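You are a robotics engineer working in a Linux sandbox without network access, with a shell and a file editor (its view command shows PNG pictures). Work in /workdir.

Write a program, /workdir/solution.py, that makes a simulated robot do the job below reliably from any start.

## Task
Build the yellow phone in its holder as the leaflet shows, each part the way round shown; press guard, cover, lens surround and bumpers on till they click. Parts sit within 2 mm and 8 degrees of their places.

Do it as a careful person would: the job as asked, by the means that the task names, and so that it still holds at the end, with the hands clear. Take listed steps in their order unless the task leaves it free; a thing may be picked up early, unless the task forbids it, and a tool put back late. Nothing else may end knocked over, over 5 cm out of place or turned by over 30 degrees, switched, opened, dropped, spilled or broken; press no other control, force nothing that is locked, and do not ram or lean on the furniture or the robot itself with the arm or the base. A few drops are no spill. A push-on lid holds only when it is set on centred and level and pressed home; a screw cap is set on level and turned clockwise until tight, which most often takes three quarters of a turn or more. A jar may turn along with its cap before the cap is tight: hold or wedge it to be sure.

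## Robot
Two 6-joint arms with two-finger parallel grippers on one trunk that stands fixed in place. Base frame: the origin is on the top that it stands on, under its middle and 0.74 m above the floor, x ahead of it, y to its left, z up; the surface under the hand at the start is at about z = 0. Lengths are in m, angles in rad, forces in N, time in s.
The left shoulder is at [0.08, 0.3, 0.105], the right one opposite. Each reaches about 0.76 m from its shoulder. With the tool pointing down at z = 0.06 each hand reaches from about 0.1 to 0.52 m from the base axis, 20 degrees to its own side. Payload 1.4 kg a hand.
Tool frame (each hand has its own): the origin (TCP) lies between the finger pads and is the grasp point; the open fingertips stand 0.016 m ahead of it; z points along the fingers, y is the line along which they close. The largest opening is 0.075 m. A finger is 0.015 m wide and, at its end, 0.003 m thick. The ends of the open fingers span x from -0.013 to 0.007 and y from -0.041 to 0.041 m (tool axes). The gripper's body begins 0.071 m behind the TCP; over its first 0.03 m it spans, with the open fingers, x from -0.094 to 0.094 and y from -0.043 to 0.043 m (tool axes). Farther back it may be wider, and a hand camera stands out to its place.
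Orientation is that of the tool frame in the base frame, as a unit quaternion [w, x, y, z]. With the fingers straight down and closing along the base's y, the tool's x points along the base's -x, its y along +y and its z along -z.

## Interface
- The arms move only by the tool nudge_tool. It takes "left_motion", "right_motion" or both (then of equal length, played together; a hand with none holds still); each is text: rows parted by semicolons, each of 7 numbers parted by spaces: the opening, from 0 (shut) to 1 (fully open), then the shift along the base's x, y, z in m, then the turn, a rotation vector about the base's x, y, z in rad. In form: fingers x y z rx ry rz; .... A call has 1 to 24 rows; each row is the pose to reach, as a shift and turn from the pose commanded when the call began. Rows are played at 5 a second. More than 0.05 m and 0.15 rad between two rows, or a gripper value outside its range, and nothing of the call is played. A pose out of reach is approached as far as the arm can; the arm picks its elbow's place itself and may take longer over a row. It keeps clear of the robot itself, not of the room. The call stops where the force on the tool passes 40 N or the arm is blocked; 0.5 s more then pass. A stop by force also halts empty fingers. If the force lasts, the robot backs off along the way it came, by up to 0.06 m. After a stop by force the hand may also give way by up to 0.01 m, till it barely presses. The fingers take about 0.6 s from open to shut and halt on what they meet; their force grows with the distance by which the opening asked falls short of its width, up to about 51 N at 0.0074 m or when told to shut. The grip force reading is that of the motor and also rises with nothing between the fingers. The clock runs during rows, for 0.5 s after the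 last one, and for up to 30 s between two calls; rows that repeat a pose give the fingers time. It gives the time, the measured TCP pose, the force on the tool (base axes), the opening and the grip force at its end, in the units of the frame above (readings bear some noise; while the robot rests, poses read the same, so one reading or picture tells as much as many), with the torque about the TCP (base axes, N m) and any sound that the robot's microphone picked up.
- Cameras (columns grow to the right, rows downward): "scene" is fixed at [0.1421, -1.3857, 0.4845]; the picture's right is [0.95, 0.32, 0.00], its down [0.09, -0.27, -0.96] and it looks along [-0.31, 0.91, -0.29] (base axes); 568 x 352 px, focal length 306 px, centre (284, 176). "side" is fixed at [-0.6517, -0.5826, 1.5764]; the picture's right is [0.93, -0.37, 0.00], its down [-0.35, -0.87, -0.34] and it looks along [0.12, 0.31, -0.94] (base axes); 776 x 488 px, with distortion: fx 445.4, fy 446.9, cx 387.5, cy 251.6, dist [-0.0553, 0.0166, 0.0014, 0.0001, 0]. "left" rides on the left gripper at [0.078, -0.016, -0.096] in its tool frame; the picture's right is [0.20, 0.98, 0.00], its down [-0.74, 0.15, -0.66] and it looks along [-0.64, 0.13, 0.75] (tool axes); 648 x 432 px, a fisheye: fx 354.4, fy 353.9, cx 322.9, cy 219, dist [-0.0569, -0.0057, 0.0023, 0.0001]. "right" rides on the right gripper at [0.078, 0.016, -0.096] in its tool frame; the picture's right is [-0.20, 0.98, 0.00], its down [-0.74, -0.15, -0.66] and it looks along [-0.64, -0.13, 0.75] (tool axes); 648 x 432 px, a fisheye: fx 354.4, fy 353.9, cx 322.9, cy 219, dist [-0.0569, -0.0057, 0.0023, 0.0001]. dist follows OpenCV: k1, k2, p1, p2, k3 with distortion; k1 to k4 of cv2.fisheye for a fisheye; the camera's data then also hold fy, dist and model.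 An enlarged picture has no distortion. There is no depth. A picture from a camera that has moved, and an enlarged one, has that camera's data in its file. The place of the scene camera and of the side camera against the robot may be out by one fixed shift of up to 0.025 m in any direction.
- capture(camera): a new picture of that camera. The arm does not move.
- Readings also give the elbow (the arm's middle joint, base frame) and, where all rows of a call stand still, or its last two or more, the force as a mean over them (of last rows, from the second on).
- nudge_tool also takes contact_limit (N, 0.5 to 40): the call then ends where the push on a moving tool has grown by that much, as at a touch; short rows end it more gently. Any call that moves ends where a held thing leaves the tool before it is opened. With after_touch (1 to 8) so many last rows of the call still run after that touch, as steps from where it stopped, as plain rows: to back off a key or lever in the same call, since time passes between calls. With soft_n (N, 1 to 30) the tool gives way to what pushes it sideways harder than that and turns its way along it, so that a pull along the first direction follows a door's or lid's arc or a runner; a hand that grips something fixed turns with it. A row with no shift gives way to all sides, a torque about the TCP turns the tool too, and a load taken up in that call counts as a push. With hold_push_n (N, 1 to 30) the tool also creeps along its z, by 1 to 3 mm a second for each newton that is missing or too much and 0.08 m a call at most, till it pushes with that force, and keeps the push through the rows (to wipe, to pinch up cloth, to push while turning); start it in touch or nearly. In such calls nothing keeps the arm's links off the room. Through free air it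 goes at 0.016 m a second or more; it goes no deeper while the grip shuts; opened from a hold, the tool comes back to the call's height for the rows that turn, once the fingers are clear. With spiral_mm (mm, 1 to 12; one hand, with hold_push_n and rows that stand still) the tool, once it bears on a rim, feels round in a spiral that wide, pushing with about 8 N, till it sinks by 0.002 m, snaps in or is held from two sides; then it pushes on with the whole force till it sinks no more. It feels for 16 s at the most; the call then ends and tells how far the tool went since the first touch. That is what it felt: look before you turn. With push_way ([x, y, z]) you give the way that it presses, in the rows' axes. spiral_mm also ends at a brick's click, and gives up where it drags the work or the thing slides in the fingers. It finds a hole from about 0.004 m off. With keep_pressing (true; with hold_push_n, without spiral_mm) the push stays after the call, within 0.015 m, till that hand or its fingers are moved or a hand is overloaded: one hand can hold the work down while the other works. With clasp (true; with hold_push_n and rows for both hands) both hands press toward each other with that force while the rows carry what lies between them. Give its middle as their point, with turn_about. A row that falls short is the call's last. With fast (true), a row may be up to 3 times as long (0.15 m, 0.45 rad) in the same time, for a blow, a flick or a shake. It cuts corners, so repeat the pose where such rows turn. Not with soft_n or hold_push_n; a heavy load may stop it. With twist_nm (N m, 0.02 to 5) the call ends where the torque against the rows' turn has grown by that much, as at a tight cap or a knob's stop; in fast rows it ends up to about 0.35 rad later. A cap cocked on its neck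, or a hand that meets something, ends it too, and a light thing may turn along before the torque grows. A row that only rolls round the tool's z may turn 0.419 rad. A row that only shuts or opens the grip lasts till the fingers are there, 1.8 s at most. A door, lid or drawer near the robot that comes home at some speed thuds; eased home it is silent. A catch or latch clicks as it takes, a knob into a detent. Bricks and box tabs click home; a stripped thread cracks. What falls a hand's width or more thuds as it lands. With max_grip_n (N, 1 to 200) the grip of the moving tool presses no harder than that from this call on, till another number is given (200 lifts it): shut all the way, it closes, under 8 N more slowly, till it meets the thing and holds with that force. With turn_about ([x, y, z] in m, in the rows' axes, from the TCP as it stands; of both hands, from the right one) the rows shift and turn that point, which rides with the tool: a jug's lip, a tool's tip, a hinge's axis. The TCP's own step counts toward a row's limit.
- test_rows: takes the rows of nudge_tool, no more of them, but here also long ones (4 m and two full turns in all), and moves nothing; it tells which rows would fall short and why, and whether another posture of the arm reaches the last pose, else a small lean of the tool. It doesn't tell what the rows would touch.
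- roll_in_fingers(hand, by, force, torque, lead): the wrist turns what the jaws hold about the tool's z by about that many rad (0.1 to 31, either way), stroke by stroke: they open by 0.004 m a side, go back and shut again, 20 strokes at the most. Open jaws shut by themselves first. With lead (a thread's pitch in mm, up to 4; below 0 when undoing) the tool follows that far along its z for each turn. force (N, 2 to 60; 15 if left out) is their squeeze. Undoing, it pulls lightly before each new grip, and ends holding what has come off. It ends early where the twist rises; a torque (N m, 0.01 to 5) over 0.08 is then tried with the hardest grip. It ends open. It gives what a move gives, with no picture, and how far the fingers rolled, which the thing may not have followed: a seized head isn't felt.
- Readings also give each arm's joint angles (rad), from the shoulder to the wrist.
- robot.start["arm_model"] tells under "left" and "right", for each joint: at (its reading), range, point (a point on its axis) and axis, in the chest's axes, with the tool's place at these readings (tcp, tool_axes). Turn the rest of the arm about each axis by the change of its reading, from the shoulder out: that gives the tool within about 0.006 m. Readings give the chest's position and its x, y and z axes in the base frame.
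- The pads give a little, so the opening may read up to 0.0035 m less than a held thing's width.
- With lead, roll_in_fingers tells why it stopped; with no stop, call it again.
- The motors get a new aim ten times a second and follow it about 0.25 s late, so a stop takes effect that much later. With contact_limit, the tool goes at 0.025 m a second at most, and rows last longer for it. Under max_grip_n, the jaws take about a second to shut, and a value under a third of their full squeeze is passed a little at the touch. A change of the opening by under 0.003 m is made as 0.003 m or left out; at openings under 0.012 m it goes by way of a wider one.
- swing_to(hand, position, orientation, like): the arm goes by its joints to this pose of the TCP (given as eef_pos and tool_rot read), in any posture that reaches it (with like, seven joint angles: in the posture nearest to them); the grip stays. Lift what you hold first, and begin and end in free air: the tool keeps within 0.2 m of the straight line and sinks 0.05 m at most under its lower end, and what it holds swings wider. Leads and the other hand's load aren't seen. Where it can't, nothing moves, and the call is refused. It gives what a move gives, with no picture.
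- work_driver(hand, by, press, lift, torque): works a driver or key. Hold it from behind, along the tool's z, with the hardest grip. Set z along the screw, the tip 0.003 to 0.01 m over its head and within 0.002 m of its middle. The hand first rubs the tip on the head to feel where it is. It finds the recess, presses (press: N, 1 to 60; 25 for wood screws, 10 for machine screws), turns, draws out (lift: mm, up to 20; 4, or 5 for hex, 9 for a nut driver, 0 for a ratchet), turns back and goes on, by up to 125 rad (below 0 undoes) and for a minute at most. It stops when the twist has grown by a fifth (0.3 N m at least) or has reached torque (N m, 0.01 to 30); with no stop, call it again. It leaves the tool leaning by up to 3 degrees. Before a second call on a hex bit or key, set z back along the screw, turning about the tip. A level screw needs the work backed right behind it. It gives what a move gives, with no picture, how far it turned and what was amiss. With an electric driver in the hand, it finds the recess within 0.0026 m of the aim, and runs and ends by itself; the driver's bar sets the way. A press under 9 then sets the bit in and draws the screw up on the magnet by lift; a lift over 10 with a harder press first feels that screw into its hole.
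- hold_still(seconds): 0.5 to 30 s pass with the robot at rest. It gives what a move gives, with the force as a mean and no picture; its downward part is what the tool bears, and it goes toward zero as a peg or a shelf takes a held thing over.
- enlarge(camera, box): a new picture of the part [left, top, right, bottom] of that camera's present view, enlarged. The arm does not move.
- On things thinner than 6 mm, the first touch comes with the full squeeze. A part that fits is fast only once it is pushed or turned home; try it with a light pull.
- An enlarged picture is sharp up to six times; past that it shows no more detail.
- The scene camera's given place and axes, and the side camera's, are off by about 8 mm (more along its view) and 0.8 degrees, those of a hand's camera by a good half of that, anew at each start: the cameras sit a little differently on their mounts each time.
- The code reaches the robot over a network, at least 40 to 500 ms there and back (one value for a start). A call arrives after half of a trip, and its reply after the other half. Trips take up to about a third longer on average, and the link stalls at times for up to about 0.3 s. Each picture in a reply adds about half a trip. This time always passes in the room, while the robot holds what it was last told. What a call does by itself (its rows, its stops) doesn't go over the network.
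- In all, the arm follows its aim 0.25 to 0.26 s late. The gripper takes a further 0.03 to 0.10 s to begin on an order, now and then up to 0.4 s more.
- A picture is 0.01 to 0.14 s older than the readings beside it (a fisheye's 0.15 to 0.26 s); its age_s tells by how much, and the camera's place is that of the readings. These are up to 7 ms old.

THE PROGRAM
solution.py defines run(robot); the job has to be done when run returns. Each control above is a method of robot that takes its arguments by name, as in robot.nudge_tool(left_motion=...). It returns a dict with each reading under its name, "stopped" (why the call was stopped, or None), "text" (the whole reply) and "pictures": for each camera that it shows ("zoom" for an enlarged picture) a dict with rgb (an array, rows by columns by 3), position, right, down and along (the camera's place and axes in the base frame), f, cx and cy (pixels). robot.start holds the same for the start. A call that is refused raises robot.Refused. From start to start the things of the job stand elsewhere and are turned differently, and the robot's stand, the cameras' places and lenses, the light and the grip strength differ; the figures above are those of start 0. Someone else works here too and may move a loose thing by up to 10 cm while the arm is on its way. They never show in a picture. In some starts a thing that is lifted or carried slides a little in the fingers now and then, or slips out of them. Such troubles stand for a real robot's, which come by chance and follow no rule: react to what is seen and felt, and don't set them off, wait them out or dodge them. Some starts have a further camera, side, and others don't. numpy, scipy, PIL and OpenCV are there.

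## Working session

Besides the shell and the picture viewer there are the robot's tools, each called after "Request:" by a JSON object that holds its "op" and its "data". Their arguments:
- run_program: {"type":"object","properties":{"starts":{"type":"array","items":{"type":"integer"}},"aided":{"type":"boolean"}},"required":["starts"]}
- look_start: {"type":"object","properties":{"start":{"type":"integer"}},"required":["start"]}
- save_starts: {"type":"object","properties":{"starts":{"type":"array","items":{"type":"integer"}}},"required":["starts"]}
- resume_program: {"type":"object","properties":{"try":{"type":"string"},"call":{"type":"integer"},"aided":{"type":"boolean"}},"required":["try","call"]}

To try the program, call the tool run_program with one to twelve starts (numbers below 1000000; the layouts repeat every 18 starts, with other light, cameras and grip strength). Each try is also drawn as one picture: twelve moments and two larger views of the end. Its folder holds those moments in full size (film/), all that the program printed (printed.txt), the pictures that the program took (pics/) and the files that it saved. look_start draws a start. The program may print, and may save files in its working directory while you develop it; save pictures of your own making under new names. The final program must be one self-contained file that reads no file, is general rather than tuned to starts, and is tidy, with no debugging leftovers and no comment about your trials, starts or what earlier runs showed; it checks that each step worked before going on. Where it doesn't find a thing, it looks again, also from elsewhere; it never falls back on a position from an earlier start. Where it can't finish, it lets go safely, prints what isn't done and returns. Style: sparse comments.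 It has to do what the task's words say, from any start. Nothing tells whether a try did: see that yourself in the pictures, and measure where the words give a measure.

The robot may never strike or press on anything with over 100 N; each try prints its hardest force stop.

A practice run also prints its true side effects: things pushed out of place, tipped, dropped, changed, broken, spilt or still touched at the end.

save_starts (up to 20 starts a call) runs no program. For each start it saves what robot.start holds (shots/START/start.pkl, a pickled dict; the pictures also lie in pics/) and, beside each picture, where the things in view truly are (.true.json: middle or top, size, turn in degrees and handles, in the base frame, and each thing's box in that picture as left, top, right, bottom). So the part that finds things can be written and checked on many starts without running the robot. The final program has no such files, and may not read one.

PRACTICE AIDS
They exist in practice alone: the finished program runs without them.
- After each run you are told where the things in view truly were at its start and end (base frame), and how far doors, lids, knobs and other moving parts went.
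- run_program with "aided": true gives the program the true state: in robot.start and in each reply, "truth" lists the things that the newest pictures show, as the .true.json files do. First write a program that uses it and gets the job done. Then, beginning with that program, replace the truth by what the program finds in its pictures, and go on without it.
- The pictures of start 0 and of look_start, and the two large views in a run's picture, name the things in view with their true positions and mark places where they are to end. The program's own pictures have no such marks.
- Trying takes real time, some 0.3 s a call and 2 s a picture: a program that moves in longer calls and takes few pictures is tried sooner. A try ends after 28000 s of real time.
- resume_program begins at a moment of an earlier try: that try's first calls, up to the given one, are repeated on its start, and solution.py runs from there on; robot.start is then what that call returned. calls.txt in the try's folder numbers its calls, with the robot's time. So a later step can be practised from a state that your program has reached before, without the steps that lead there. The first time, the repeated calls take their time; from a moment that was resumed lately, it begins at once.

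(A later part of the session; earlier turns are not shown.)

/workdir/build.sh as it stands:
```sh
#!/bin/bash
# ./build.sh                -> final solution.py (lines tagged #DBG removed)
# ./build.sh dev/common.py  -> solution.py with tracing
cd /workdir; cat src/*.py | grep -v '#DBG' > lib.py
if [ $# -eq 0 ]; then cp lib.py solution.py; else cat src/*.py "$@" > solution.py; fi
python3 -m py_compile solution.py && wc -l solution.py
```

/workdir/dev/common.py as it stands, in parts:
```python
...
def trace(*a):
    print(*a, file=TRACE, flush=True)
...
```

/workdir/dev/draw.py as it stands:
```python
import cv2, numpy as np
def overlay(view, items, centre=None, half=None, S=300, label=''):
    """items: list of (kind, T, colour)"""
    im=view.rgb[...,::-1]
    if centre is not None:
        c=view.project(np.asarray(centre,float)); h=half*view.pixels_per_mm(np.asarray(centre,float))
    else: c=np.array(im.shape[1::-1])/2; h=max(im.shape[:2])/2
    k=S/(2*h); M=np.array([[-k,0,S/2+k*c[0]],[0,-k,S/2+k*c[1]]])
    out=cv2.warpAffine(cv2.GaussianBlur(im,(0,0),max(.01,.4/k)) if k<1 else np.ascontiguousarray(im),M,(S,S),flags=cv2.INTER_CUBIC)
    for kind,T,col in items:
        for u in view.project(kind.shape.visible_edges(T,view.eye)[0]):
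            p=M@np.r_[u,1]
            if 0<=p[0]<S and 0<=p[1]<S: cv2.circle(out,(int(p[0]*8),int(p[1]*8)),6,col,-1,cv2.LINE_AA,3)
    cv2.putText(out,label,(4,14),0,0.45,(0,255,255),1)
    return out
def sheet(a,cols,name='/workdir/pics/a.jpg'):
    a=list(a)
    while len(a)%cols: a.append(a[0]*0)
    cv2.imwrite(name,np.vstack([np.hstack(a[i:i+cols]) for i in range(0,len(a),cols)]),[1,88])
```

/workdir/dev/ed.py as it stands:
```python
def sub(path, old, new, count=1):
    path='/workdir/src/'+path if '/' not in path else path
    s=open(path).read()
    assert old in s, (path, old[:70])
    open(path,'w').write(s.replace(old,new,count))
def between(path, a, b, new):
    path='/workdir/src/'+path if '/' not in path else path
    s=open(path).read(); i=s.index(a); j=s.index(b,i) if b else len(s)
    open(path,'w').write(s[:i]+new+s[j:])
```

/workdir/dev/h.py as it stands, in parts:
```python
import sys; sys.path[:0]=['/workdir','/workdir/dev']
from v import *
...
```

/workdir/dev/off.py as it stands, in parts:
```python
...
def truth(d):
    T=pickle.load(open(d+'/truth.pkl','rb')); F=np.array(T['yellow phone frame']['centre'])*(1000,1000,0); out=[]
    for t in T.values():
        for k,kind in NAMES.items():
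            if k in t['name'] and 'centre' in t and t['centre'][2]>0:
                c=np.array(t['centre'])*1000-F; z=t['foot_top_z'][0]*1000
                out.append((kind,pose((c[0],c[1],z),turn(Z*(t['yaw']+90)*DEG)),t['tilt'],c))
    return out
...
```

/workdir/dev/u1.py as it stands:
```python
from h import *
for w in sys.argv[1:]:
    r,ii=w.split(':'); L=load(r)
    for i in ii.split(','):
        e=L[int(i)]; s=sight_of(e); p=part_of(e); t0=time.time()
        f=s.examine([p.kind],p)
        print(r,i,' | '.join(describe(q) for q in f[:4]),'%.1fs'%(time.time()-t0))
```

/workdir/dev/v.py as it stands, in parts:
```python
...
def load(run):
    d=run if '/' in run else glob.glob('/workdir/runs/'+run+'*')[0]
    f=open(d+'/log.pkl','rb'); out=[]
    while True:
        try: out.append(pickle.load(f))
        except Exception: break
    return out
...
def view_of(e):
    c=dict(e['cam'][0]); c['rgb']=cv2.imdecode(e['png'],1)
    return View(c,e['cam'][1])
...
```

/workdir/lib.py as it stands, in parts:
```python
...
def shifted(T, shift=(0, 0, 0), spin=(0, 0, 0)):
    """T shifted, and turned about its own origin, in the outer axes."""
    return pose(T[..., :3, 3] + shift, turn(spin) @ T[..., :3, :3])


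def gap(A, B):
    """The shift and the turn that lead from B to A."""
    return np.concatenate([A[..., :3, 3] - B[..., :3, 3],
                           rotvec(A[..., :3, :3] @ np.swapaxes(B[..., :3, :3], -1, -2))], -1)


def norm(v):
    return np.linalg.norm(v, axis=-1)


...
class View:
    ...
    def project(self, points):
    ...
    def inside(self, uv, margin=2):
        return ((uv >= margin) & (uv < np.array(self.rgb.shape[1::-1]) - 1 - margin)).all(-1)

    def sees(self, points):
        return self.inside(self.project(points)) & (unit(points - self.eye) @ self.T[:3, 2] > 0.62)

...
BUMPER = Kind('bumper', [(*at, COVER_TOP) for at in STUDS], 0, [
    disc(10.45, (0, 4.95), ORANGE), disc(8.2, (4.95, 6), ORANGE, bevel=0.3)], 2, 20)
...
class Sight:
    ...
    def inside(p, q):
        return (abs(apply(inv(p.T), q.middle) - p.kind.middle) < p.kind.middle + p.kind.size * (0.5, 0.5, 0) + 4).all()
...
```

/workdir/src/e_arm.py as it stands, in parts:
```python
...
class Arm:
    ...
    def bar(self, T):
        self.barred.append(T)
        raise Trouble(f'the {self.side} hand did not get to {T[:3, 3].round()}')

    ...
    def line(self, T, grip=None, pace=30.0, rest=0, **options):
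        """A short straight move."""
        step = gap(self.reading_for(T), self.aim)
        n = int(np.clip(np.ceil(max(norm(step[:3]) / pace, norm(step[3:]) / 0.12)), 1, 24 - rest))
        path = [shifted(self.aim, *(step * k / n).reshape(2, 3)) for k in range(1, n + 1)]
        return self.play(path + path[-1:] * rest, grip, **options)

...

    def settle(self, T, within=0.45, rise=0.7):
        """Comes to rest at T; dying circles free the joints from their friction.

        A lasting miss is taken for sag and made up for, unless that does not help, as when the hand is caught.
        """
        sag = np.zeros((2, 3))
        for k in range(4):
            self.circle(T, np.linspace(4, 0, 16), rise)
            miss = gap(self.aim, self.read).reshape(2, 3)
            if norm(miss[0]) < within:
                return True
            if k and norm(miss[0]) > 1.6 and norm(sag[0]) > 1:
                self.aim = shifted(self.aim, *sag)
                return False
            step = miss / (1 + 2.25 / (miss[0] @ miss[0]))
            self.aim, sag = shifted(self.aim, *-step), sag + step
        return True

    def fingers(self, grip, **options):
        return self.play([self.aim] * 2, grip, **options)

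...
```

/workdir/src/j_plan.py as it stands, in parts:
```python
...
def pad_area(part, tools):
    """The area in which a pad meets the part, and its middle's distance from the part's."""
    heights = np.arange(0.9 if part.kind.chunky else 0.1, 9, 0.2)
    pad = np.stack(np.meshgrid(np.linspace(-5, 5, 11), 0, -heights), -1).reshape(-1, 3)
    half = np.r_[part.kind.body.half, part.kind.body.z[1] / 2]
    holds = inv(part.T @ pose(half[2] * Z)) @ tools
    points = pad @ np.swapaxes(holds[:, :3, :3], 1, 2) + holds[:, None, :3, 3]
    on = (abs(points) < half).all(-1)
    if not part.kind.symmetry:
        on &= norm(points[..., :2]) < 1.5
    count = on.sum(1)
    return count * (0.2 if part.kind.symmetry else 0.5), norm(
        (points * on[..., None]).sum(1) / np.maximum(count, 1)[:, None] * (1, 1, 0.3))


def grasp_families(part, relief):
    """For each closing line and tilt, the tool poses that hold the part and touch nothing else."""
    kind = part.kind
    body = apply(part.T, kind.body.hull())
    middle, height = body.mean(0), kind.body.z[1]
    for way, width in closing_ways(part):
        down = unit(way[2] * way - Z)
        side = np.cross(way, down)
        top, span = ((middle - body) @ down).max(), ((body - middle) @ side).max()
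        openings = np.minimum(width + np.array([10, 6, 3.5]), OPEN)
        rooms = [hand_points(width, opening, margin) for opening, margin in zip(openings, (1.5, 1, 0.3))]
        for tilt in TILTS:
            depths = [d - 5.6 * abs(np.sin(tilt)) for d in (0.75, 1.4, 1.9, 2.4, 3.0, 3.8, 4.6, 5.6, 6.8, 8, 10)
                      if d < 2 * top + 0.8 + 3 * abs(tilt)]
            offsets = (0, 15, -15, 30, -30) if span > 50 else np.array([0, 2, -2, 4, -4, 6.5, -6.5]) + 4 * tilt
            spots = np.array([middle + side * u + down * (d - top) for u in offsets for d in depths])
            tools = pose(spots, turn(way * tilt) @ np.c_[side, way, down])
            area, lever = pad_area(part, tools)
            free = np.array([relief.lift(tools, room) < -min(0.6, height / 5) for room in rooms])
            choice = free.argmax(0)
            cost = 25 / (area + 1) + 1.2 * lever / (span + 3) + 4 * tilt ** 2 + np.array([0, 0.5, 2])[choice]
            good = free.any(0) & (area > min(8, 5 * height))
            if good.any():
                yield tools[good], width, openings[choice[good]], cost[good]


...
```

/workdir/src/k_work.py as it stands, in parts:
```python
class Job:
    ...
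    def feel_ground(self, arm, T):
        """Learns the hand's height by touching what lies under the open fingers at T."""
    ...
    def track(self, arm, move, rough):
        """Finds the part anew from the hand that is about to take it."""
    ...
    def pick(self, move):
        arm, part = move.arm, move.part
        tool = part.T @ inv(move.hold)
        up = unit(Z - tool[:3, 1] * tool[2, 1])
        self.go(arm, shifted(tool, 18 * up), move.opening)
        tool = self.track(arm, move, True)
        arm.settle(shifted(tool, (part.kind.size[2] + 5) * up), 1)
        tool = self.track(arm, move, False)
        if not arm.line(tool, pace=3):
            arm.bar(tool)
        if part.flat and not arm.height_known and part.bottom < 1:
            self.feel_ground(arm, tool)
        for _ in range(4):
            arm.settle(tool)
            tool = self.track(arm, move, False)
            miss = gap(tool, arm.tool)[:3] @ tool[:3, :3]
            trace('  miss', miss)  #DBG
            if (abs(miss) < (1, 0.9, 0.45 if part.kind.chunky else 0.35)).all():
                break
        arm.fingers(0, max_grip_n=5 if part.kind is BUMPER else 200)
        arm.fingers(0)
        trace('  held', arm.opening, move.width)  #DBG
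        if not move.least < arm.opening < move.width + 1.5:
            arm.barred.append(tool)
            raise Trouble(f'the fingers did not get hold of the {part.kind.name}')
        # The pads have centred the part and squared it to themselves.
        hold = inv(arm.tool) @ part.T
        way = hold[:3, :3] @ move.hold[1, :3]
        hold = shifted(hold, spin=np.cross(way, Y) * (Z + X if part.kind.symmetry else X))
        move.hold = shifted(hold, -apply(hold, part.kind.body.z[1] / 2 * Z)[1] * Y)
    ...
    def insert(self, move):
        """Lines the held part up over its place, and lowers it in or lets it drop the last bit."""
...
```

```bash
cd /workdir && grep -n "pic 7[1-9]" -B6 runs/021_start3/trace.txt | cut -c1-200 | head -90; python3 dev/v.py 021_start3 4 300 71:16 72:16 73:16 74:16 75:16 75:16:r 76:16 77:16
```

```text
540-.732 r 2  [-22.2  53.7  81.2] off [ 0.5  1.6 -1.2] [ 0.1 -0.1 -0.1] F [-1.4 -1.9 -1.5] op 0.0  
541-.737 r 18  [-121.8 -356.8  149.9] off [-0.7  0.7  0.2] [ 0.2  0.5 -0.3] F [-0.4  0.6 -0.8] op 75.0  
542-.740 l 12  [115.7 149.1  67. ] off [-0.7  1.  -4.3] [-0.   0.4  0.1] F [ 1.2 -1.2  1.1] op 75.0  
543-.741 l 2  [115.6 149.   66.8] off [-0.5  1.  -4.1] [0.1 0.3 0.1] F [-1.6  0.1 -0.5] op 75.0  
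544-  rig 0.85 223 [-0.36  0.24  0.76] [-0.08 -0.04 -0.13] sd [0.14 0.16 0.22]
545-  inspect selfie camera [135.2 141.3  12.1] t0 y88 w255 sh0.57 su0.73
546:  [pic 71 inspect]
547-===== selfie camera left relay cost 6.1 hold [ 8.82  0.   -0.28] tilts 24.00000027168062 23.99015894203154 10.0 13.5 [-98. 110.   9.]
548-.745 l 10  [135.1 131.8  44.7] off [-0.1  1.3 -2.6] [-0.1  0.1  0. ] F [ 6.4 -1.8  0. ] op 13.3  
549-.747 l 3  [135.  132.1  30.7] off [-0.   1.  -0.4] [-0.2 -0.1  0. ] F [0.5 0.2 0.1] op 13.3  
550-  rig 0.64 287 [-0.01  0.84  0.01] [ 0.06 -0.1  -0.13] sd [0.08 0.11 0.12]
551-  track selfie camera [135.1 141.4  12.1] t0 y88 w129 sh0.60 su0.54 [-0.16  0.07 -0.  ] [ 0.   -0.    0.05]
552:  [pic 72 track]
553-.751 l 16  [134.8 133.8  23.9] off [-0.  -0.6 -0.5] [-0.2  0.1  0.2] F [ 0.5 -0.4  0.2] op 13.3  
554-  rig 0.62 234 [ 0.42  0.06 -0.12] [-0.01 -0.05  0.21] sd [0.07 0.16 0.12]
555-  track selfie camera [135.  141.   12.1] t0 y88 w144 sh0.57 su0.60 [-0.06 -0.34 -0.  ] [ 0.01 -0.    0.15]
556:  [pic 73 track]
557-.753 l 4  [134.3 133.5  12.7] off [ 0.4 -0.7 -0.3] [-0.2  0.1  0.2] F [1.8 0.4 0.1] op 13.3  
558-.757 l 16  [136.  132.3  16.7] off [-1.3  0.6 -4.3] [0.1 0.6 0.1] F [ 1.3 -0.5  2.1] op 13.4  
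559-.760 l 16  [133.8 132.4  10.8] off [0.9 0.5 1.6] [ 0.5 -0.2  0.2] F [-1.  -0.3  0. ] op 13.3  
560-  rig 0.68 204 [0.23 0.22 0.56] [-0.02  0.01  0.04] sd [0.06 0.12 0.11]
561-  track selfie camera [135.1 141.   12.1] t0 y88 w-32 sh-0.19 su0.16 [ 0.06 -0.04  0.  ] [-0.    0.    0.23]
562:  [pic 74 track]
--
564-.762 l 2 {'max_grip_n': 200} [133.2 133.1  11.4] off [ 0.6  0.5 -2.4] [0.3 0.3 0.3] F [-1.3  1.4  0. ] op 17.3  
565-.764 l 6  [132.9 134.   42. ] off [ 0.4 -0.9  0. ] [0.  0.1 0. ] F [ 5.3 -2.6  1.6] op 17.3  
566-.767 l 11  [115.8 150.1  61.4] off [-0.3 -0.3  1.3] [ 0.1 -0.1  0.1] F [ 2.9 -1.2  1.2] op 75.0  
567-.768 l 2  [115.8 150.2  61.2] off [-0.3 -0.4  1.5] [ 0.1 -0.1  0.1] F [ 1.1 -1.7  0. ] op 75.0  
568-  rig 0.82 211 [0.39 1.37 0.37] [-0.14 -0.03  0.  ] sd [0.16 0.18 0.26]
569-  inspect selfie camera [130.9 140.9  14. ] t90 y-89 w268 sh0.53 su0.75
570:  [pic 75 inspect]
571-.772 l 11  [125.  144.2  66.6] off [-0.   1.2 -0.6] [-0.4  0.3  0.5] F [-2.9  1.6 -0.9] op 75.0  
572-.773 l 2  [124.9 144.1  66.7] off [ 0.   1.3 -0.7] [-0.3  0.5  0.5] F [-1.1 -0.2 -0.4] op 75.0  
573-  rig 0.82 216 [-0.51 -1.09  0.82] [-0.06  0.08 -0.1 ] sd [0.25 0.19 0.25]
574-  inspect selfie camera [130.9 140.9  13.9] t90 y-86 w242 sh0.44 su0.73
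575:  [pic 76 inspect]
576-!!! no way to take the selfie camera
577-.777 l 11  [111.6 151.   63.2] off [-0.2 -1.3  1.3] [-0.1 -0.1 -0.2] F [ 1.4 -1.2 -0.2] op 75.0  
578-.778 l 2  [111.6 151.1  63. ] off [-0.2 -1.4  1.5] [-0.1 -0.2 -0.2] F [ 2.1 -1.1  0.1] op 75.0  
579-  rig 0.86 229 [0.29 0.75 0.16] [-0.18 -0.    0.08] sd [0.14 0.15 0.21]
580-  inspect selfie camera [130.9 141.   14. ] t90 y-87 w280 sh0.52 su0.77
581:  [pic 77 inspect]
582-.782 l 11  [121.4 144.8  70.1] off [-0.4  0.6 -2.3] [-0.3  0.2  0.2] F [ 2.7 -1.2  1.4] op 75.0  
583-.783 l 2  [121.7 144.5  69.8] off [-0.7  0.9 -2. ] [-0.3  0.2  0.3] F [-0.1 -0.3  0.8] op 75.0  
584-  rig 0.83 231 [-0.64 -1.25  0.7 ] [-0.13 -0.03 -0.02] sd [0.25 0.19 0.24]
585-  inspect selfie camera [130.9 140.9  13.9] t90 y93 w218 sh0.45 su0.68
586:  [pic 78 inspect]
587-!!! no way to take the selfie camera
588-.787 l 11  [112.4 151.2  63.6] off [-1.  -1.5  0.9] [-0.  -0.1 -0.2] F [ 5.  -2.8  1.1] op 75.0  
589-.788 l 2  [111.4 150.8  62.9] off [ 0.  -1.1  1.6] [-0.1 -0.1 -0.1] F [ 0.5 -0.9  0.6] op 75.0  
590-  rig 0.86 229 [0.47 0.97 0.52] [-0.11  0.05  0.01] sd [0.14 0.15 0.22]
591-  inspect selfie camera [131.  140.9  14. ] t90 y-88 w301 sh0.53 su0.80
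592:  [pic 79 inspect]
```

View /workdir/pics/a.jpg

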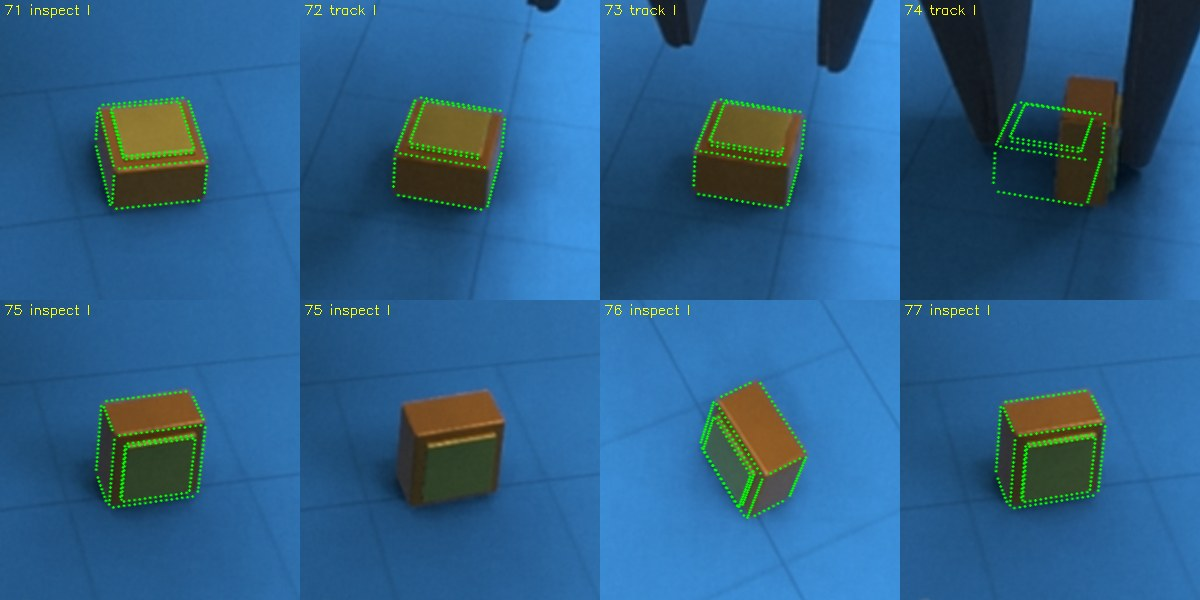

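```bash
cd /workdir && python3 dev/u1.py 021_start3:75,76; grep -n "===== port" -A48 runs/021_start6/trace.txt | cut -c1-220 | head -70
```

```text
021_start3 75 selfie  [131.5 140.9  13.9] t90 y91 w239 sh0.36 su0.90 | selfie  [131.  140.9  13.9] t90 y91 w232 sh0.19 su0.77 | selfie  [131.5 140.9  14. ] t90 y91 w226 sh0.36 su0.88 | selfie  [130.9 140.9  14. ] t90 y91 w199 sh0.19 su0.72 0.2s
021_start3 76 selfie  [130.9 140.9  14. ] t90 y-87 w193 sh0.34 su0.69 | selfie  [131.4 140.9  14. ] t90 y96 w193 sh0.43 su0.78 | selfie  [130.9 140.9  14. ] t90 y-86 w159 sh0.33 su0.63 | selfie  [130.9 140.9  13.9] t90 y94 w157 sh0.33 su0.63 0.5s
933:===== port board right final cost 3.5 hold [-0.   0.   0.3] tilts 0.022101386823209168 0.0023895557989703775 16.0 26.0 [  0.   -53.59  13.3 ]
934-.1305 r 11  [  -5.2 -171.1   41.1] off [0.2 1.3 0.9] [-0.1 -0.2  0.4] F [-1.4 -1.9 -0.8] op 26.5  
935-.1306 r 2  [  -4.8 -170.6   35.9] off [-0.1  0.8 -1.6] [-0.2 -0.   0.1] F [0.2 0.9 0.3] op 26.5  
936-  rig 0.96 277 [ 1.42 -1.04  0.44] [ 0.01 -0.26 -0.29] sd [0.08 0.07 0.12]
937-  track port board [  -4.8 -169.9   18. ] t0 y0 w435 sh0.28 su0.78 [ 0.09 -0.08 -0.  ] [0.   0.   0.17]
938-  [pic 120 track]
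939-.1310 r 16  [  -4.6 -170.    25.7] off [-0.3  0.1 -0.3] [-0.1  0.   0.4] F [-0.7 -1.1  0.2] op 26.5  
940-  rig 0.95 263 [ 0.04  0.72 -0.22] [0.03 0.06 0.22] sd [0.06 0.06 0.11]
941-  track port board [  -4.8 -169.9   18. ] t0 y0 w435 sh0.31 su0.78 [-0.02  0.02 -0.  ] [-0.    0.   -0.06]
942-  [pic 121 track]
943-.1312 r 3  [  -5.1 -170.3   18.4] off [ 0.3  0.4 -2.1] [-0.2  0.1  0.1] F [-0.4 -1.   1.1] op 26.5  
944-.1316 r 16  [  -5.9 -169.5   14.7] off [ 1.1 -0.4  1.6] [-0.1 -0.   0.1] F [0.3 0.6 0.5] op 26.5  
945-.1319 r 16  [  -5.1 -170.5   16.4] off [ 0.3  0.6 -0.1] [-0.1 -0.1 -0. ] F [-0.6  0.9 -0.5] op 26.5  
946-.1323 r 16  [  -3.2 -169.5   16.9] off [-1.6 -0.4 -0.6] [-0.2  0.1  0.1] F [-0.8 -0.4  0.4] op 26.5  
947-  rig 0.94 239 [-0.04  0.27 -0.12] [0.01 0.04 0.  ] sd [0.06 0.06 0.11]
948-  track port board [  -4.8 -169.8   18. ] t0 y0 w428 sh0.26 su0.79 [ 0.    0.05 -0.  ] [ 0.    0.   -0.02]
949-  [pic 122 track]
950-  miss [0.61 1.57 0.45]
951-.1327 r 16  [  -5.5 -169.7   15.8] off [ 0.7 -0.2  0.6] [-0.2  0.   0. ] F [-0.4 -0.7  0.3] op 26.5  
952-.1331 r 16  [  -4.6 -169.5   16.9] off [-0.2 -0.3 -0.6] [-0.2  0.   0. ] F [-1.1  0.  -0.2] op 26.5  
953-.1335 r 16  [  -4.1 -170.    15.6] off [-0.8  0.1  0.7] [-0.2 -0.   0. ] F [ 0.  -0.4  0. ] op 26.5  
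954-.1339 r 16  [  -4.8 -170.3   16.8] off [-0.   0.5 -0.4] [-0.3  0.2  0.2] F [2.3 1.2 1. ] op 26.5  
955-  rig 0.95 238 [0.1  0.48 0.23] [-0.01  0.05  0.02] sd [0.06 0.06 0.11]
956-  track port board [  -4.8 -169.7   18. ] t0 y0 w407 sh0.30 su0.77 [ 0.01  0.13 -0.  ] [-0.    0.    0.09]
957-  [pic 123 track]
958-  miss [-0.16  0.1   0.7 ]
959-.1343 r 16  [  -5.9 -169.    15.6] off [ 1.1 -0.7  0.7] [-0.1 -0.1  0.2] F [ 0.3  0.1 -0.2] op 26.5  
960-.1347 r 16  [  -5.1 -169.4   16.4] off [ 0.3 -0.3 -0.1] [-0.1 -0.2  0.1] F [0.5 0.2 0. ] op 26.5  
961-  rig 0.95 238 [ 0.19 -1.36 -0.21] [ 0.01 -0.   -0.1 ] sd [0.06 0.06 0.11]
962-  track port board [  -4.8 -169.7   18. ] t0 y0 w402 sh0.27 su0.78 [ 0.01  0.01 -0.  ] [-0.    0.   -0.01]
963-  [pic 124 track]
964-  miss [-1.05 -0.08 -0.15]
965-.1351 r 16  [  -4.6 -169.6   15.7] off [-0.3 -0.1  0.6] [ 0.2 -0.  -0.1] F [ 0.3  0.8 -0.7] op 26.5  
966-.1355 r 16  [  -3.8 -169.4   17.2] off [-1.  -0.3 -0.9] [0.1 0.2 0. ] F [ 0.   0.7 -0.3] op 26.5  
967-.1359 r 16  [  -6.1 -170.2   15.6] off [1.3 0.5 0.7] [ 0.2 -0.   0.1] F [-0.8 -0.5  0.1] op 26.5  
968-.1362 r 16  [  -4.9 -169.9   16.3] off [0.1 0.2 0. ] [ 0.2 -0.1 -0.1] F [-0.1 -0.6 -0.5] op 26.5  
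969-  rig 0.94 233 [-0.29  0.36 -0.03] [0.03 0.   0.04] sd [0.06 0.06 0.12]
970-  track port board [  -4.8 -169.7   18. ] t0 y0 w427 sh0.34 su0.77 [ 0.01 -0.04 -0.  ] [ 0.    0.   -0.02]
971-  [pic 125 track]
972-  miss [ 0.19 -0.38 -0.06]
973-.1364 r 2 {'max_grip_n': 200} [  -5.4 -169.7   16.3] off [ 0.3  0.3 -0.1] [ 0.2 -0.1 -0.1] F [-0.8 -0.4 -0.1] op 14.4  
974-.1365 r 2  [  -5.4 -169.7   16.3] off [ 0.3  0.3 -0.1] [ 0.2 -0.1 -0.1] F [ 0.5  0.2 -0.4] op 14.4  
975-  held 14.4 16.0
976-.1366 r 3  [  -5.4 -169.6   23. ] off [ 0.  -0.   1.3] [ 0.  -0.1  0.1] F [ 1.7 -0.5 -0.2] op 14.4  
977-.1367 r 2  [  -5.5 -170.4   40.1] off [0.2 0.8 1.8] [ 0.1 -0.3 -0.1] F [-1.2 -0.7 -1.2] op 14.4  
978-.1369 r 4  [  0.4 -53.7  42.9] off [-0.4  0.2 -0.8] [-0.2 -0.1 -0.3] F [-2.8 -2.4 -1.1] op 14.4  
979-.1370 r 3  [  1.5 -53.   30.1] off [-1.4 -0.5 -2.5] [-0.3 -0.1 -0.2] F [-2.2 -2.2 -0.3] op 14.4  
980-  rig 0.99 93 [ 0.94 -2.04  0.02] [-0.03 -0.04 -0.1 ] sd [0.11 0.12 0.22]
981-  slide port board [  2.6 -54.9  32.3] t2 y0 w7 sh-0.28 su0.55 [0.15 0.22 0.58] [-1.76  0.05  0.1 ]
```

```bash
cd /workdir && sed -n 981,1030p runs/021_start6/trace.txt | cut -c1-220; python3 dev/v.py 021_start6 4 300 125:22 126:22 127:22 128:22 126:22:r 127:22:r 128:22:r 129:22:r
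```

```text
  slide port board [  2.6 -54.9  32.3] t2 y0 w7 sh-0.28 su0.55 [0.15 0.22 0.58] [-1.76  0.05  0.1 ]
  in hand port board [  2.6 -54.8  31.9] t0 y0 w-1 sh-0.26 su0.52 [-0.36 -0.16 -0.12] [-0.03 -0.01  0.06]
  [pic 126 in hand]
  miss [-2.56  1.22 -2.65] [-0.23 -0.07 -0.06]
.1374 r 16  [  0.3 -53.5  25.2] off [-0.5 -0.3 -0.8] [-0.2 -0.1 -0. ] F [1.4 1.9 1.5] op 14.4  
.1378 r 16  [ -0.2 -53.6  23.5] off [ 0.1 -0.3  0.9] [-0.1 -0.2 -0. ] F [-0.5  0.3 -0.5] op 14.4  
.1382 r 16  [  0.6 -52.9  25.6] off [-0.7 -0.9 -1.2] [-0.   0.  -0.1] F [ 0.3 -0.4  0.5] op 14.4  
.1386 r 16  [ -0.6 -55.2  23.2] off [0.4 1.4 1.2] [ 0.2 -0.2  0. ] F [-0.6 -0.4 -0.8] op 14.4  
  rig 0.98 85 [ 0.04  1.41 -0.49] [-0.01  0.01 -0.  ] sd [0.07 0.12 0.21]
  in hand port board [ -0.3 -53.6  24.5] t0 y0 w-7 sh-0.31 su0.54 [-0.3  -0.18 -0.11] [-0.02 -0.   -0.05]
  [pic 127 in hand]
  miss [0.35 0.01 1.77] [ 0.23 -0.21 -0.11]
.1387 r 3  [  1.2 -53.3  21.1] off [-1.4 -0.5 -2.9] [-0.1  0.2  0. ] F [1.4 1.3 0.6] op 14.4  
.1391 r 16  [  0.1 -53.8  18.9] off [-0.3 -0.  -0.7] [ 0.  -0.2 -0.1] F [ 0.8  1.2 -0.3] op 14.4  
.1395 r 16  [ -0.1 -54.3  18.6] off [-0.1  0.5 -0.4] [ 0.1 -0.3 -0.1] F [ 0.2 -0.6 -0.3] op 14.4  
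.1399 r 16  [  1.6 -53.2  19.7] off [-1.7 -0.6 -1.5] [-0.2  0.  -0.1] F [1.1 0.4 0.2] op 14.4  
.1399 r 16  [  6.2 -53.6  22.1] off [-6.4 -0.2 -3.8] [ 0.1  0.9 -0.2] F [-0.6  0.4  1.2] op 0.0 BROKEN ['stopped in row 1 (right hand): the held thing left the tool; the commanded pose is now the measured one']
!!! ('it slipped out of the fingers', array([  6.2 , -53.6 ,  22.08]))
.1400 r 2 {'max_grip_n': 200} [  6.4 -53.4  22.5] off [-0.2 -0.2 -0.4] [ 0.   0.2 -0. ] F [-0.8  0.1  0.2] op 0.0  
.1402 r 4  [  5.5 -53.8  38.8] off [0.5 0.4 3.1] [ 0.3 -0.4  0. ] F [ 0.1  0.3 -0.4] op 0.0  
.1403 r 1  [  4.7 -53.9  39.8] off [0.8 0.  2.2] [ 0.1 -0.1 -0. ] F [-0.2 -0.7 -1.9] op 0.0  
.1405 r 8  [-16.9 -70.2 153.8] off [-0.9 -1.1  2.2] [ 0.3 -0.2 -0.4] F [-0.4 -0.2 -0.7] op 74.9  
.1406 r 2  [-17.  -70.4 154.6] off [-0.8 -0.8  1.4] [-0.  -0.3 -0.3] F [ 0.6 -0.4 -0.9] op 74.9  
  rig 0.77 735 [-1.47  0.31 -0.88] [-0.12 -0.32  0.31] sd [0.14 0.16 0.18]
  [pic 128 search]
.1407 r 2  [-63.9 -88.1 154.3] off [ 0.7 -0.5  1.6] [ 0.1 -0.4  0.2] F [2.1 1.4 2. ] op 74.9  
.1408 r 2  [-63.8 -88.2 154.2] off [ 0.6 -0.4  1.7] [ 0.1 -0.4  0.2] F [0.3 0.7 0.3] op 74.9  
  rig 0.75 950 [-0.14  0.45 -0.92] [-0.43 -0.01 -0.07] sd [0.11 0.14 0.13]
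  [pic 129 search]
.1410 r 2  [-20.5 -37.5 147.8] off [ 1.1 -0.4 -0.6] [0.1 0.1 0.1] F [2.7 1.9 1.3] op 74.9  
.1411 r 2  [-20.6 -37.6 147.6] off [ 1.2 -0.4 -0.4] [ 0.  -0.1  0.1] F [ 0.  -0.2  1.2] op 74.9  
  rig 0.78 798 [-0.5  -0.74 -0.62] [-0.34 -0.14 -0.04] sd [0.1  0.12 0.17]
  [pic 130 search]
.1413 r 2  [ 37.9 -97.2 148.7] off [ 0.7 -0.6 -1.5] [0.2 0.2 0.2] F [1.7 0.1 1.5] op 74.9  
.1414 r 2  [ 37.9 -97.2 148.6] off [ 0.7 -0.6 -1.4] [0.2 0.2 0.2] F [ 0.4  0.6 -0.1] op 74.9  
  rig 0.81 468 [-0.49 -0.68  0.12] [ 0.11 -0.18  0.3 ] sd [0.15 0.21 0.25]
  [pic 131 search]
.1415 r 2  [  -2.3 -152.8  155.6] off [0.  0.8 0.4] [ 0.2  0.  -0.1] F [2.7 2.6 1.5] op 74.9  
.1416 r 2  [  -2.5 -152.7  155.4] off [0.2 0.7 0.6] [ 0.2 -0.1 -0.1] F [-0.1 -0.1  0.6] op 74.9  
  rig 0.80 717 [-0.63  1.14 -0.09] [ 0.02 -0.09  0.17] sd [0.15 0.21 0.15]
  [pic 132 search]
  adopt port board [  3.9 -54.   19.2] t180 y180 w346 sh0.77 su0.50
.1418 r 4  [  1.7 -54.7  75. ] off [ 2.2  0.6 -0.8] [ 0.   0.1 -0.1] F [-4.3 -3.1 -1.7] op 74.9  
.1419 r 2  [  1.9 -54.2  75. ] off [ 1.9  0.2 -0.8] [-0.2  0.1 -0.1] F [-0.9 -0.2 -0.3] op 74.9  
  rig 0.98 154 [ 0.03 -1.72  0.  ] [-0.04  0.04 -0.25] sd [0.26 0.25 0.59]
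  inspect port board [  4.  -54.3  19.6] t169 y175 w554 sh0.80 su0.82
  [pic 133 inspect]
.1423 r 11  [  4.3 -53.4  72.3] off [-0.4 -0.5  1.9] [ 0.2 -0.4  0.2] F [ 1.1 -0.1  0.4] op 74.9  
.1424 r 2  [  4.3 -53.4  72.2] off [-0.4 -0.5  2. ] [ 0.2 -0.3  0.3] F [1.3 0.5 0.1] op 74.9  
  rig 0.99 160 [ 0.85 -1.11 -0.37] [-0.1  -0.08 -0.23] sd [0.32 0.21 0.25]
```

View /workdir/pics/a.jpg

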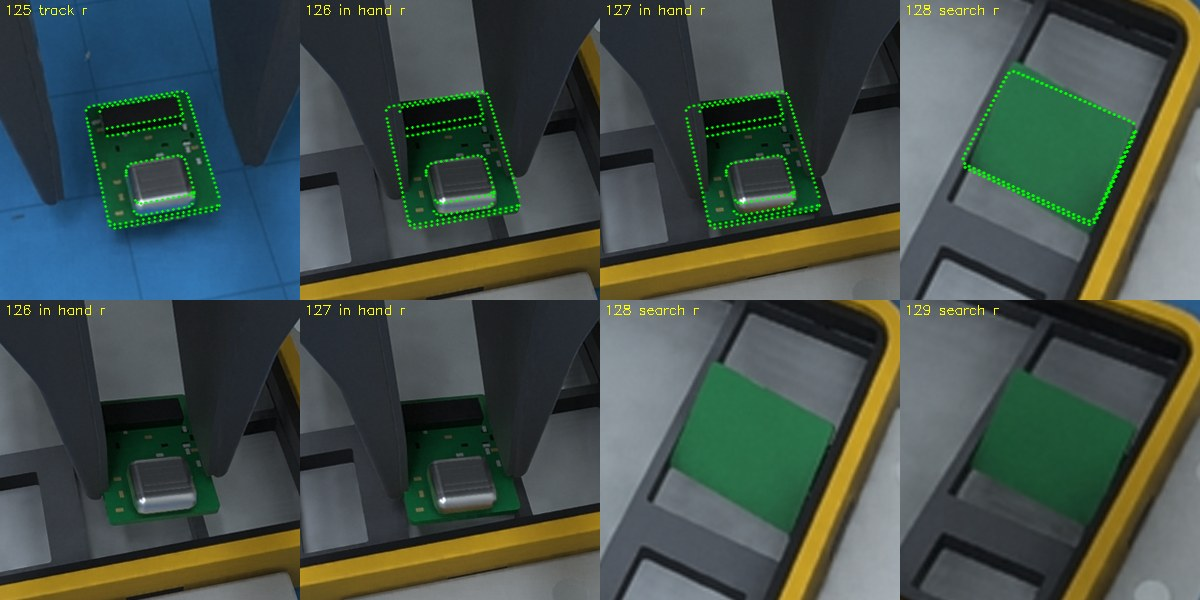

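```bash
cd /workdir && cat > /tmp/e.py <<'EOF'
import sys; sys.path.insert(0,'/workdir/dev')
from ed import *
sub('j_plan.py',"""    heights = np.arange(0.9 if part.kind.chunky else 0.1, 9, 0.2)
    pad = np.stack(np.meshgrid(np.linspace(-5, 5, 11), 0, -heights), -1).reshape(-1, 3)
""","""    pad = np.stack(np.meshgrid(np.linspace(-5, 5, 11), 0, -np.arange(0.1, 9, 0.2)), -1).reshape(-1, 3)
""")
sub('j_plan.py',"""    count = on.sum(1)
    return count * (0.2 if part.kind.symmetry else 0.5), norm(
        (points * on[..., None]).sum(1) / np.maximum(count, 1)[:, None] * (1, 1, 0.3))
""","""    # The very end of a pad holds poorly.
    on = on * np.where(pad[:, 2] > -0.8, 0 if part.kind.chunky else 0.3, 1)
    count = on.sum(1)
    return count * (0.2 if part.kind.symmetry else 0.5), norm(
        (points * on[..., None]).sum(1) / np.maximum(count, 1)[:, None] * (1, 1, 0.3))
""")
sub('j_plan.py',"(area > min(8, 5 * height))","(area > (8 if height > 2 else 1.5))")
sub('e_arm.py',"""    def settle(self, T, within=0.45, rise=0.7):""","""    def settle(self, T, within=0.45, rise=0.7, radius=4.0):""")
sub('e_arm.py',"""np.linspace(4, 0, 16), rise)""","""np.linspace(radius, 0, 16), rise)""")
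sub('e_arm.py',"""            if k and norm(miss[0]) > 1.6 and norm(sag[0]) > 1:""","""            if miss[0, 2] < -2.8 or k and norm(miss[0]) > 1.6 and norm(sag[0]) > 1:""")
between('k_work.py',"        tool = self.track(arm, move, True)\n","        arm.fingers(0)\n        trace('  held'","""        tool, between = self.track(arm, move, True), False
        for _ in range(5):
            if not between:
                arm.line(shifted(tool, (part.kind.size[2] + 5) * up), pace=4)
                arm.settle(shifted(tool, (part.kind.size[2] + 5) * up), 1)
                tool = self.track(arm, move, False)
                if not arm.line(tool, pace=3):
                    arm.bar(tool)
                if part.flat and not arm.height_known and part.bottom < 1:
                    self.feel_ground(arm, tool)
            between = arm.settle(tool, 0.6, 0.35, min(2 + (move.opening - move.width) / 4, 4))
            tool = self.track(arm, move, False)
            miss = gap(tool, arm.tool)[:3] @ tool[:3, :3]
            trace('  miss', miss)  #DBG
            if (abs(miss) < (1.2, 1, 0.6 if part.kind.chunky else 0.45)).all():
                break
        arm.fingers(0, max_grip_n=5 if part.kind is BUMPER else 18)
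""")
EOF
python3 /tmp/e.py && ./build.sh dev/common.py && python3 dev/t7.py 0 6 && cat dev/draw.py && python3 - <<'EOF'
import pickle
for s in (14,16):
    T=pickle.load(open(f'/workdir/runs/013_start{s}/truth.pkl','rb'))
    for t in T.values():
        if t.get('tilt',0)>3 or 'frame' in t['name']: print(s,t)
EOF
```

```text
2029 solution.py
0 [370. -10.] 9s logi:l4.2/d4.6/t0,0 blue:l1.7/d2.5/t8,8 larg:l3.0/d3.9/t0,0 earp:l5.4/d6.6/t0,0 self:l5.1/d5.9/t8,8 port:r4.3/d4.3/t0,0 loud:r6.0/d7.0/t16,16 vibr:r1.3/d2.4/t8,8 guar:l2.5/d1.7/t8,8 batt:r3.5/d4.5/t0,0 cove:r4.7/d2.7/t24,24 lens:r1.5/d0.4/t8,8 bump:l1.3/d0.0/t8,8 bump:r1.5/d0.0/t0,0 bump:r1.1/d0.0/t0,0 bump:none
6 [370. -10.] 13s logi:l4.3/d4.6/t0,0 blue(90):l5.8/d0.0/t0,0>l4.4/d0.1/t39,38>l1.1/d2.5/t8,8 larg(180):l8.1/d0.0/t39,37>l3.8/d0.0/t30,47>l3.0/d3.9/t0,0 earp:l6.1/d6.6/t0,0 self:l4.4/d5.2/t0,0 port:r4.3/d4.3/t0,0 loud:r6.2/d7.0/t16,16 vibr:r1.0/d2.4/t0,0 guar:l2.5/d1.7/t8,8 batt:r1.5/d2.8/t0,0 cove:r4.7/d2.7/t24,24 lens:r1.5/d1.2/t16,16 bump:r1.8/d0.0/t16,16 bump:l1.1/d0.0/t0,0 bump:r1.1/d0.0/t0,0 bump:r3.9/d0.0/t30,30
import cv2, numpy as np
def overlay(view, items, centre=None, half=None, S=300, label=''):
    """items: list of (kind, T, colour)"""
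    im=view.rgb[...,::-1]
    if centre is not None:
        c=view.project(np.asarray(centre,float)); h=half*view.pixels_per_mm(np.asarray(centre,float))
    else: c=np.array(im.shape[1::-1])/2; h=max(im.shape[:2])/2
    k=S/(2*h); M=np.array([[-k,0,S/2+k*c[0]],[0,-k,S/2+k*c[1]]])
    out=cv2.warpAffine(cv2.GaussianBlur(im,(0,0),max(.01,.4/k)) if k<1 else np.ascontiguousarray(im),M,(S,S),flags=cv2.INTER_CUBIC)
    for kind,T,col in items:
        for u in view.project(kind.shape.visible_edges(T,view.eye)[0]):
            p=M@np.r_[u,1]
            if 0<=p[0]<S and 0<=p[1]<S: cv2.circle(out,(int(p[0]*8),int(p[1]*8)),6,col,-1,cv2.LINE_AA,3)
    cv2.putText(out,label,(4,14),0,0.45,(0,255,255),1)
    return out
def sheet(a,cols,name='/workdir/pics/a.jpg'):
    a=list(a)
    while len(a)%cols: a.append(a[0]*0)
    cv2.imwrite(name,np.vstack([np.hstack(a[i:i+cols]) for i in range(0,len(a),cols)]),[1,88])
14 {'name': 'black loudspeaker', 'centre': [0.5, -0.158, 0.008], 'size': [0.021, 0.017, 0.007], 'yaw': -160.0, 'tilt': 28, 'foot_top_z': [0.0, 0.017]}
14 {'name': 'yellow phone frame', 'centre': [0.32, -0.01, 0.016], 'size': [0.14, 0.066, 0.014], 'yaw': -90.0, 'tilt': 0, 'foot_top_z': [0.009, 0.024]}
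16 {'name': 'large camera module', 'centre': [0.544, -0.142, 0.01], 'size': [0.015, 0.015, 0.008], 'yaw': -59.0, 'tilt': 54, 'foot_top_z': [-0.001, 0.021]}
16 {'name': 'blue camera module', 'centre': [0.562, -0.109, 0.004], 'size': [0.012, 0.012, 0.008], 'yaw': 168.0, 'tilt': 180, 'foot_top_z': [0.0, 0.008]}
16 {'name': 'yellow phone frame', 'centre': [0.37, -0.11, 0.016], 'size': [0.14, 0.066, 0.014], 'yaw': -90.0, 'tilt': 0, 'foot_top_z': [0.009, 0.024]}
```

```bash
cd /workdir && python3 - <<'EOF'
import sys; sys.path[:0]=['dev']
from h import *
A=[]
for run,P in (('021_start14',np.array([180,-148,8.])),('021_start16',np.array([174,-32,10.]))):
    L=load(run); n=0
    for i,e in enumerate(L):
        v=view_of(e)
        if v.sees(P[None])[0] and n<10 and v.inside(v.project(P),20):
            A.append(overlay(v,[],P,26,240,'%s %d %s'%(run[-2:],i,e['tag']))); n+=1
sheet(A,5)
EOF
```

```text
(no output)
```

View /workdir/pics/a.jpg

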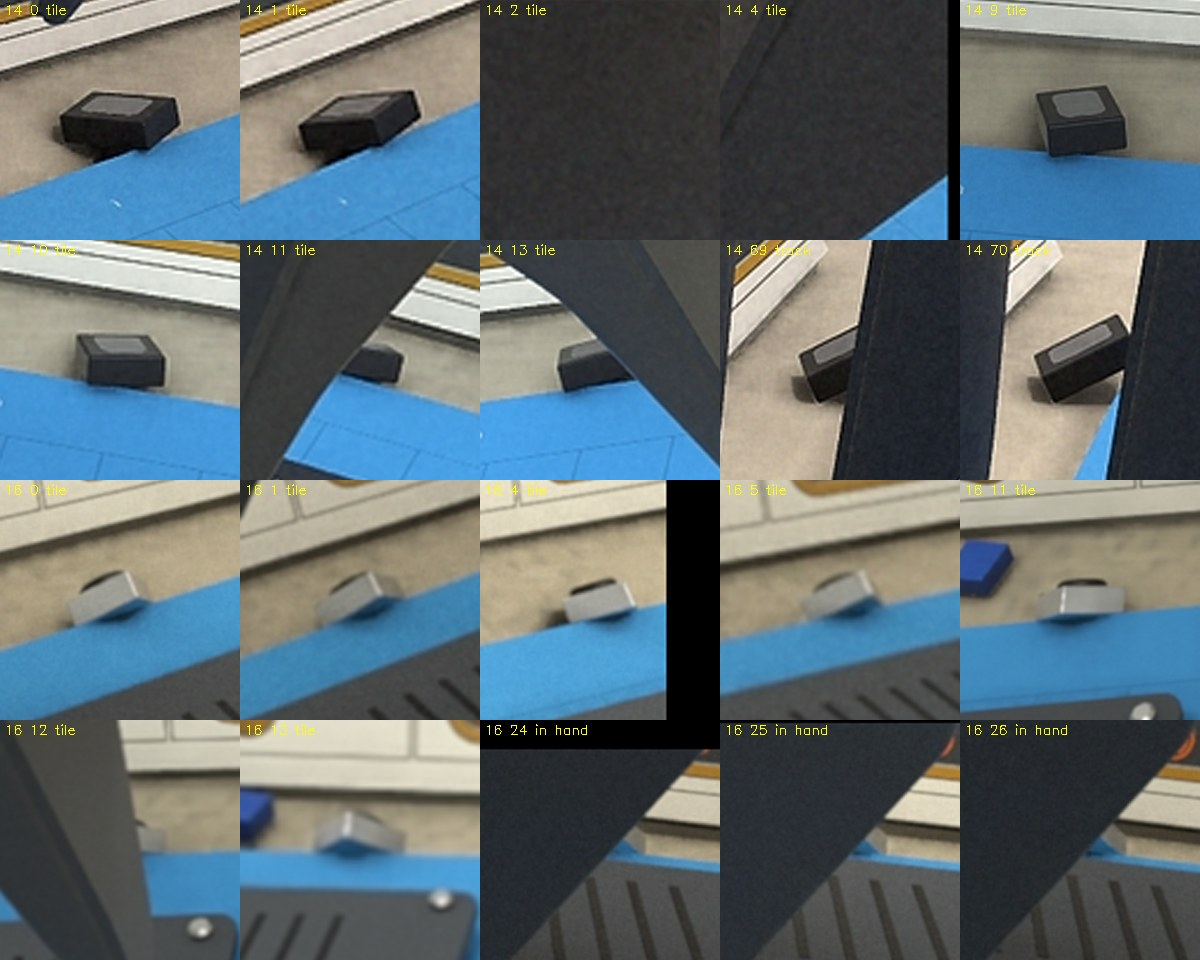

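```bash
cd /workdir && grep -n "pic 5[89]\|pic 60" -B2 runs/021_start16/trace.txt | grep -v "^[0-9]*-\.\|--" | cut -c1-150; grep "adopt" runs/021_start16/trace.txt | head -24;  grep "adopt" runs/021_start14/trace.txt | head -24; python3 dev/v.py 021_start16 3 400 58:22 59:22 60:22 58:22:r 59:22:r 60:22:r
```

```text
428-  rig 0.63 51 [ 0.55 -0.93  1.59] [ 0.01 -0.06  0.02] sd [0.58 0.29 0.89]
429-  inspect large camera [164.9 -34.7  18.2] t52 y-32 w115 sh0.30 su0.50
430:  [pic 58 inspect]
433-  rig 0.82 78 [ 1.95 -1.18  1.27] [ 0.03 -0.03 -0.13] sd [0.46 0.42 0.68]
434-  inspect large camera [168.5 -32.1  15.3] t142 y69 w72 sh0.18 su0.39
435:  [pic 59 inspect]
438-  rig 0.85 70 [ 0.19 -0.01  1.35] [-0.01  0.01 -0.08] sd [0.46 0.46 0.81]
439-  inspect large camera [172.1 -29.2  15.5] t53 y121 w88 sh0.36 su0.38
440:  [pic 60 inspect]
  adopt cover [110.    0.2  18.6] t0 y-0 w6788 sh0.75 su0.74
  adopt battery [ 126.1 -161.7   12.7] t0 y-91 w3254 sh0.62 su0.90
  adopt guard [ 80.1 204.8  17.8] t0 y-0 w2370 sh0.78 su0.97
  adopt logic board [ 79.9 134.9  17.5] t0 y-0 w1342 sh0.66 su0.71
  adopt lens surround [  95.5 -214.6   17.7] t0 y-0 w606 sh0.55 su0.82
  adopt loudspeaker [  43.9 -190.9   12.5] t0 y137 w511 sh0.66 su0.68
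  adopt port board [  -1.9 -170.2   11.1] t0 y-0 w457 sh0.60 su0.71
  adopt earpiece [-142.   -62.1   11.8] t0 y136 w293 sh0.60 su0.79
  adopt vibration motor [ -73.7 -101.9   11.7] t0 y121 w226 sh0.65 su0.66
  adopt selfie camera [143.5 219.3  12.1] t180 y18 w217 sh0.45 su0.82
  adopt bumper [-242.6  183.     3. ] t180 y-12 w210 sh0.65 su0.87
  adopt bumper [-134.9 -151.6   12. ] t0 y9 w196 sh0.32 su0.79
  adopt blue camera [191.8   1.4   3.9] t180 y71 w192 sh0.45 su0.66
  adopt bumper [-108.9 -124.4   12. ] t0 y-0 w190 sh0.30 su0.78
  adopt bumper [-232.5 -128.3    5.1] t90 y-164 w140 sh0.51 su0.63
  adopt large camera [171.3 -28.3   7.5] t90 y93 w114 sh0.46 su0.54
  adopt large camera [-374.3 -231.2    7.5] t90 y-47 w176 sh0.64 su0.27
  adopt large camera [-411.3  105.3    3.8] t180 y4 w190 sh0.69 su0.29
  adopt large camera [-334.8   86.1    3.7] t180 y8 w239 sh0.82 su0.33
  adopt large camera [-282.2 -102.1    3.8] t180 y0 w165 sh0.64 su0.41
  adopt large camera [-317.3 -232.6    3.8] t180 y57 w237 sh0.83 su0.31
  adopt large camera [-376.9  464.6    7.5] t90 y-159 w201 sh0.70 su0.31
  adopt large camera [-337.5 -154.     3.8] t180 y-1 w221 sh0.79 su0.26
  adopt cover [110.1   0.   18.5] t0 y0 w8154 sh0.79 su0.85
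  adopt battery [  94.9 -139.6   12.8] t0 y0 w3490 sh0.65 su0.99
  adopt guard [ 80.3 204.9  17.7] t0 y-0 w2596 sh0.78 su1.00
  adopt logic board [ 79.9 135.   17.5] t0 y0 w1155 sh0.66 su0.70
  adopt lens surround [  95.2 -215.    17.7] t0 y0 w735 sh0.53 su0.87
  adopt port board [  -4.9 -169.7   18. ] t0 y-0 w577 sh0.57 su0.78
  adopt blue camera [147.1 227.9  12.9] t0 y41 w418 sh0.71 su0.85
  adopt loudspeaker [-343.2   -8.4    8.2] t90 y-88 w412 sh0.80 su0.52
  adopt earpiece [-157.   -30.5    2.7] t0 y19 w396 sh0.52 su0.90
  adopt vibration motor [-92.8  15.2  11.7] t0 y38 w347 sh0.68 su0.86
  adopt large camera [ 78.7 264.9   3.7] t0 y68 w310 sh0.56 su0.61
  adopt selfie camera [160.5  21.4  12.1] t180 y-3 w262 sh0.50 su0.91
  adopt bumper [-134.9 -122.1   12. ] t180 y12 w248 sh0.61 su0.97
  adopt bumper [-51.9 109.2  12. ] t180 y-8 w244 sh0.63 su0.96
  adopt bumper [  56.  -421.7    5.2] t90 y-156 w68 sh0.28 su0.47
  adopt bumper [  77.6 -387.7    5.2] t90 y65 w66 sh0.42 su0.43
  adopt loudspeaker [-283.2  159.4   10.4] t90 y-164 w381 sh0.84 su0.33
  adopt loudspeaker [-235.7  275.1    3.5] t180 y89 w271 sh0.67 su0.28
  adopt loudspeaker [-234.  -219.3    3.6] t180 y0 w280 sh0.64 su0.33
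  adopt loudspeaker [-283.4  167.5    8.2] t90 y-11 w408 sh0.84 su0.54
  adopt loudspeaker [-327.6   59.4    3.5] t180 y170 w350 sh0.84 su0.27
  adopt loudspeaker [-367.   -13.3   10.5] t90 y-3 w343 sh0.82 su0.27
  adopt loudspeaker [-270.5 -285.6    3.6] t180 y105 w352 sh0.83 su0.26
```

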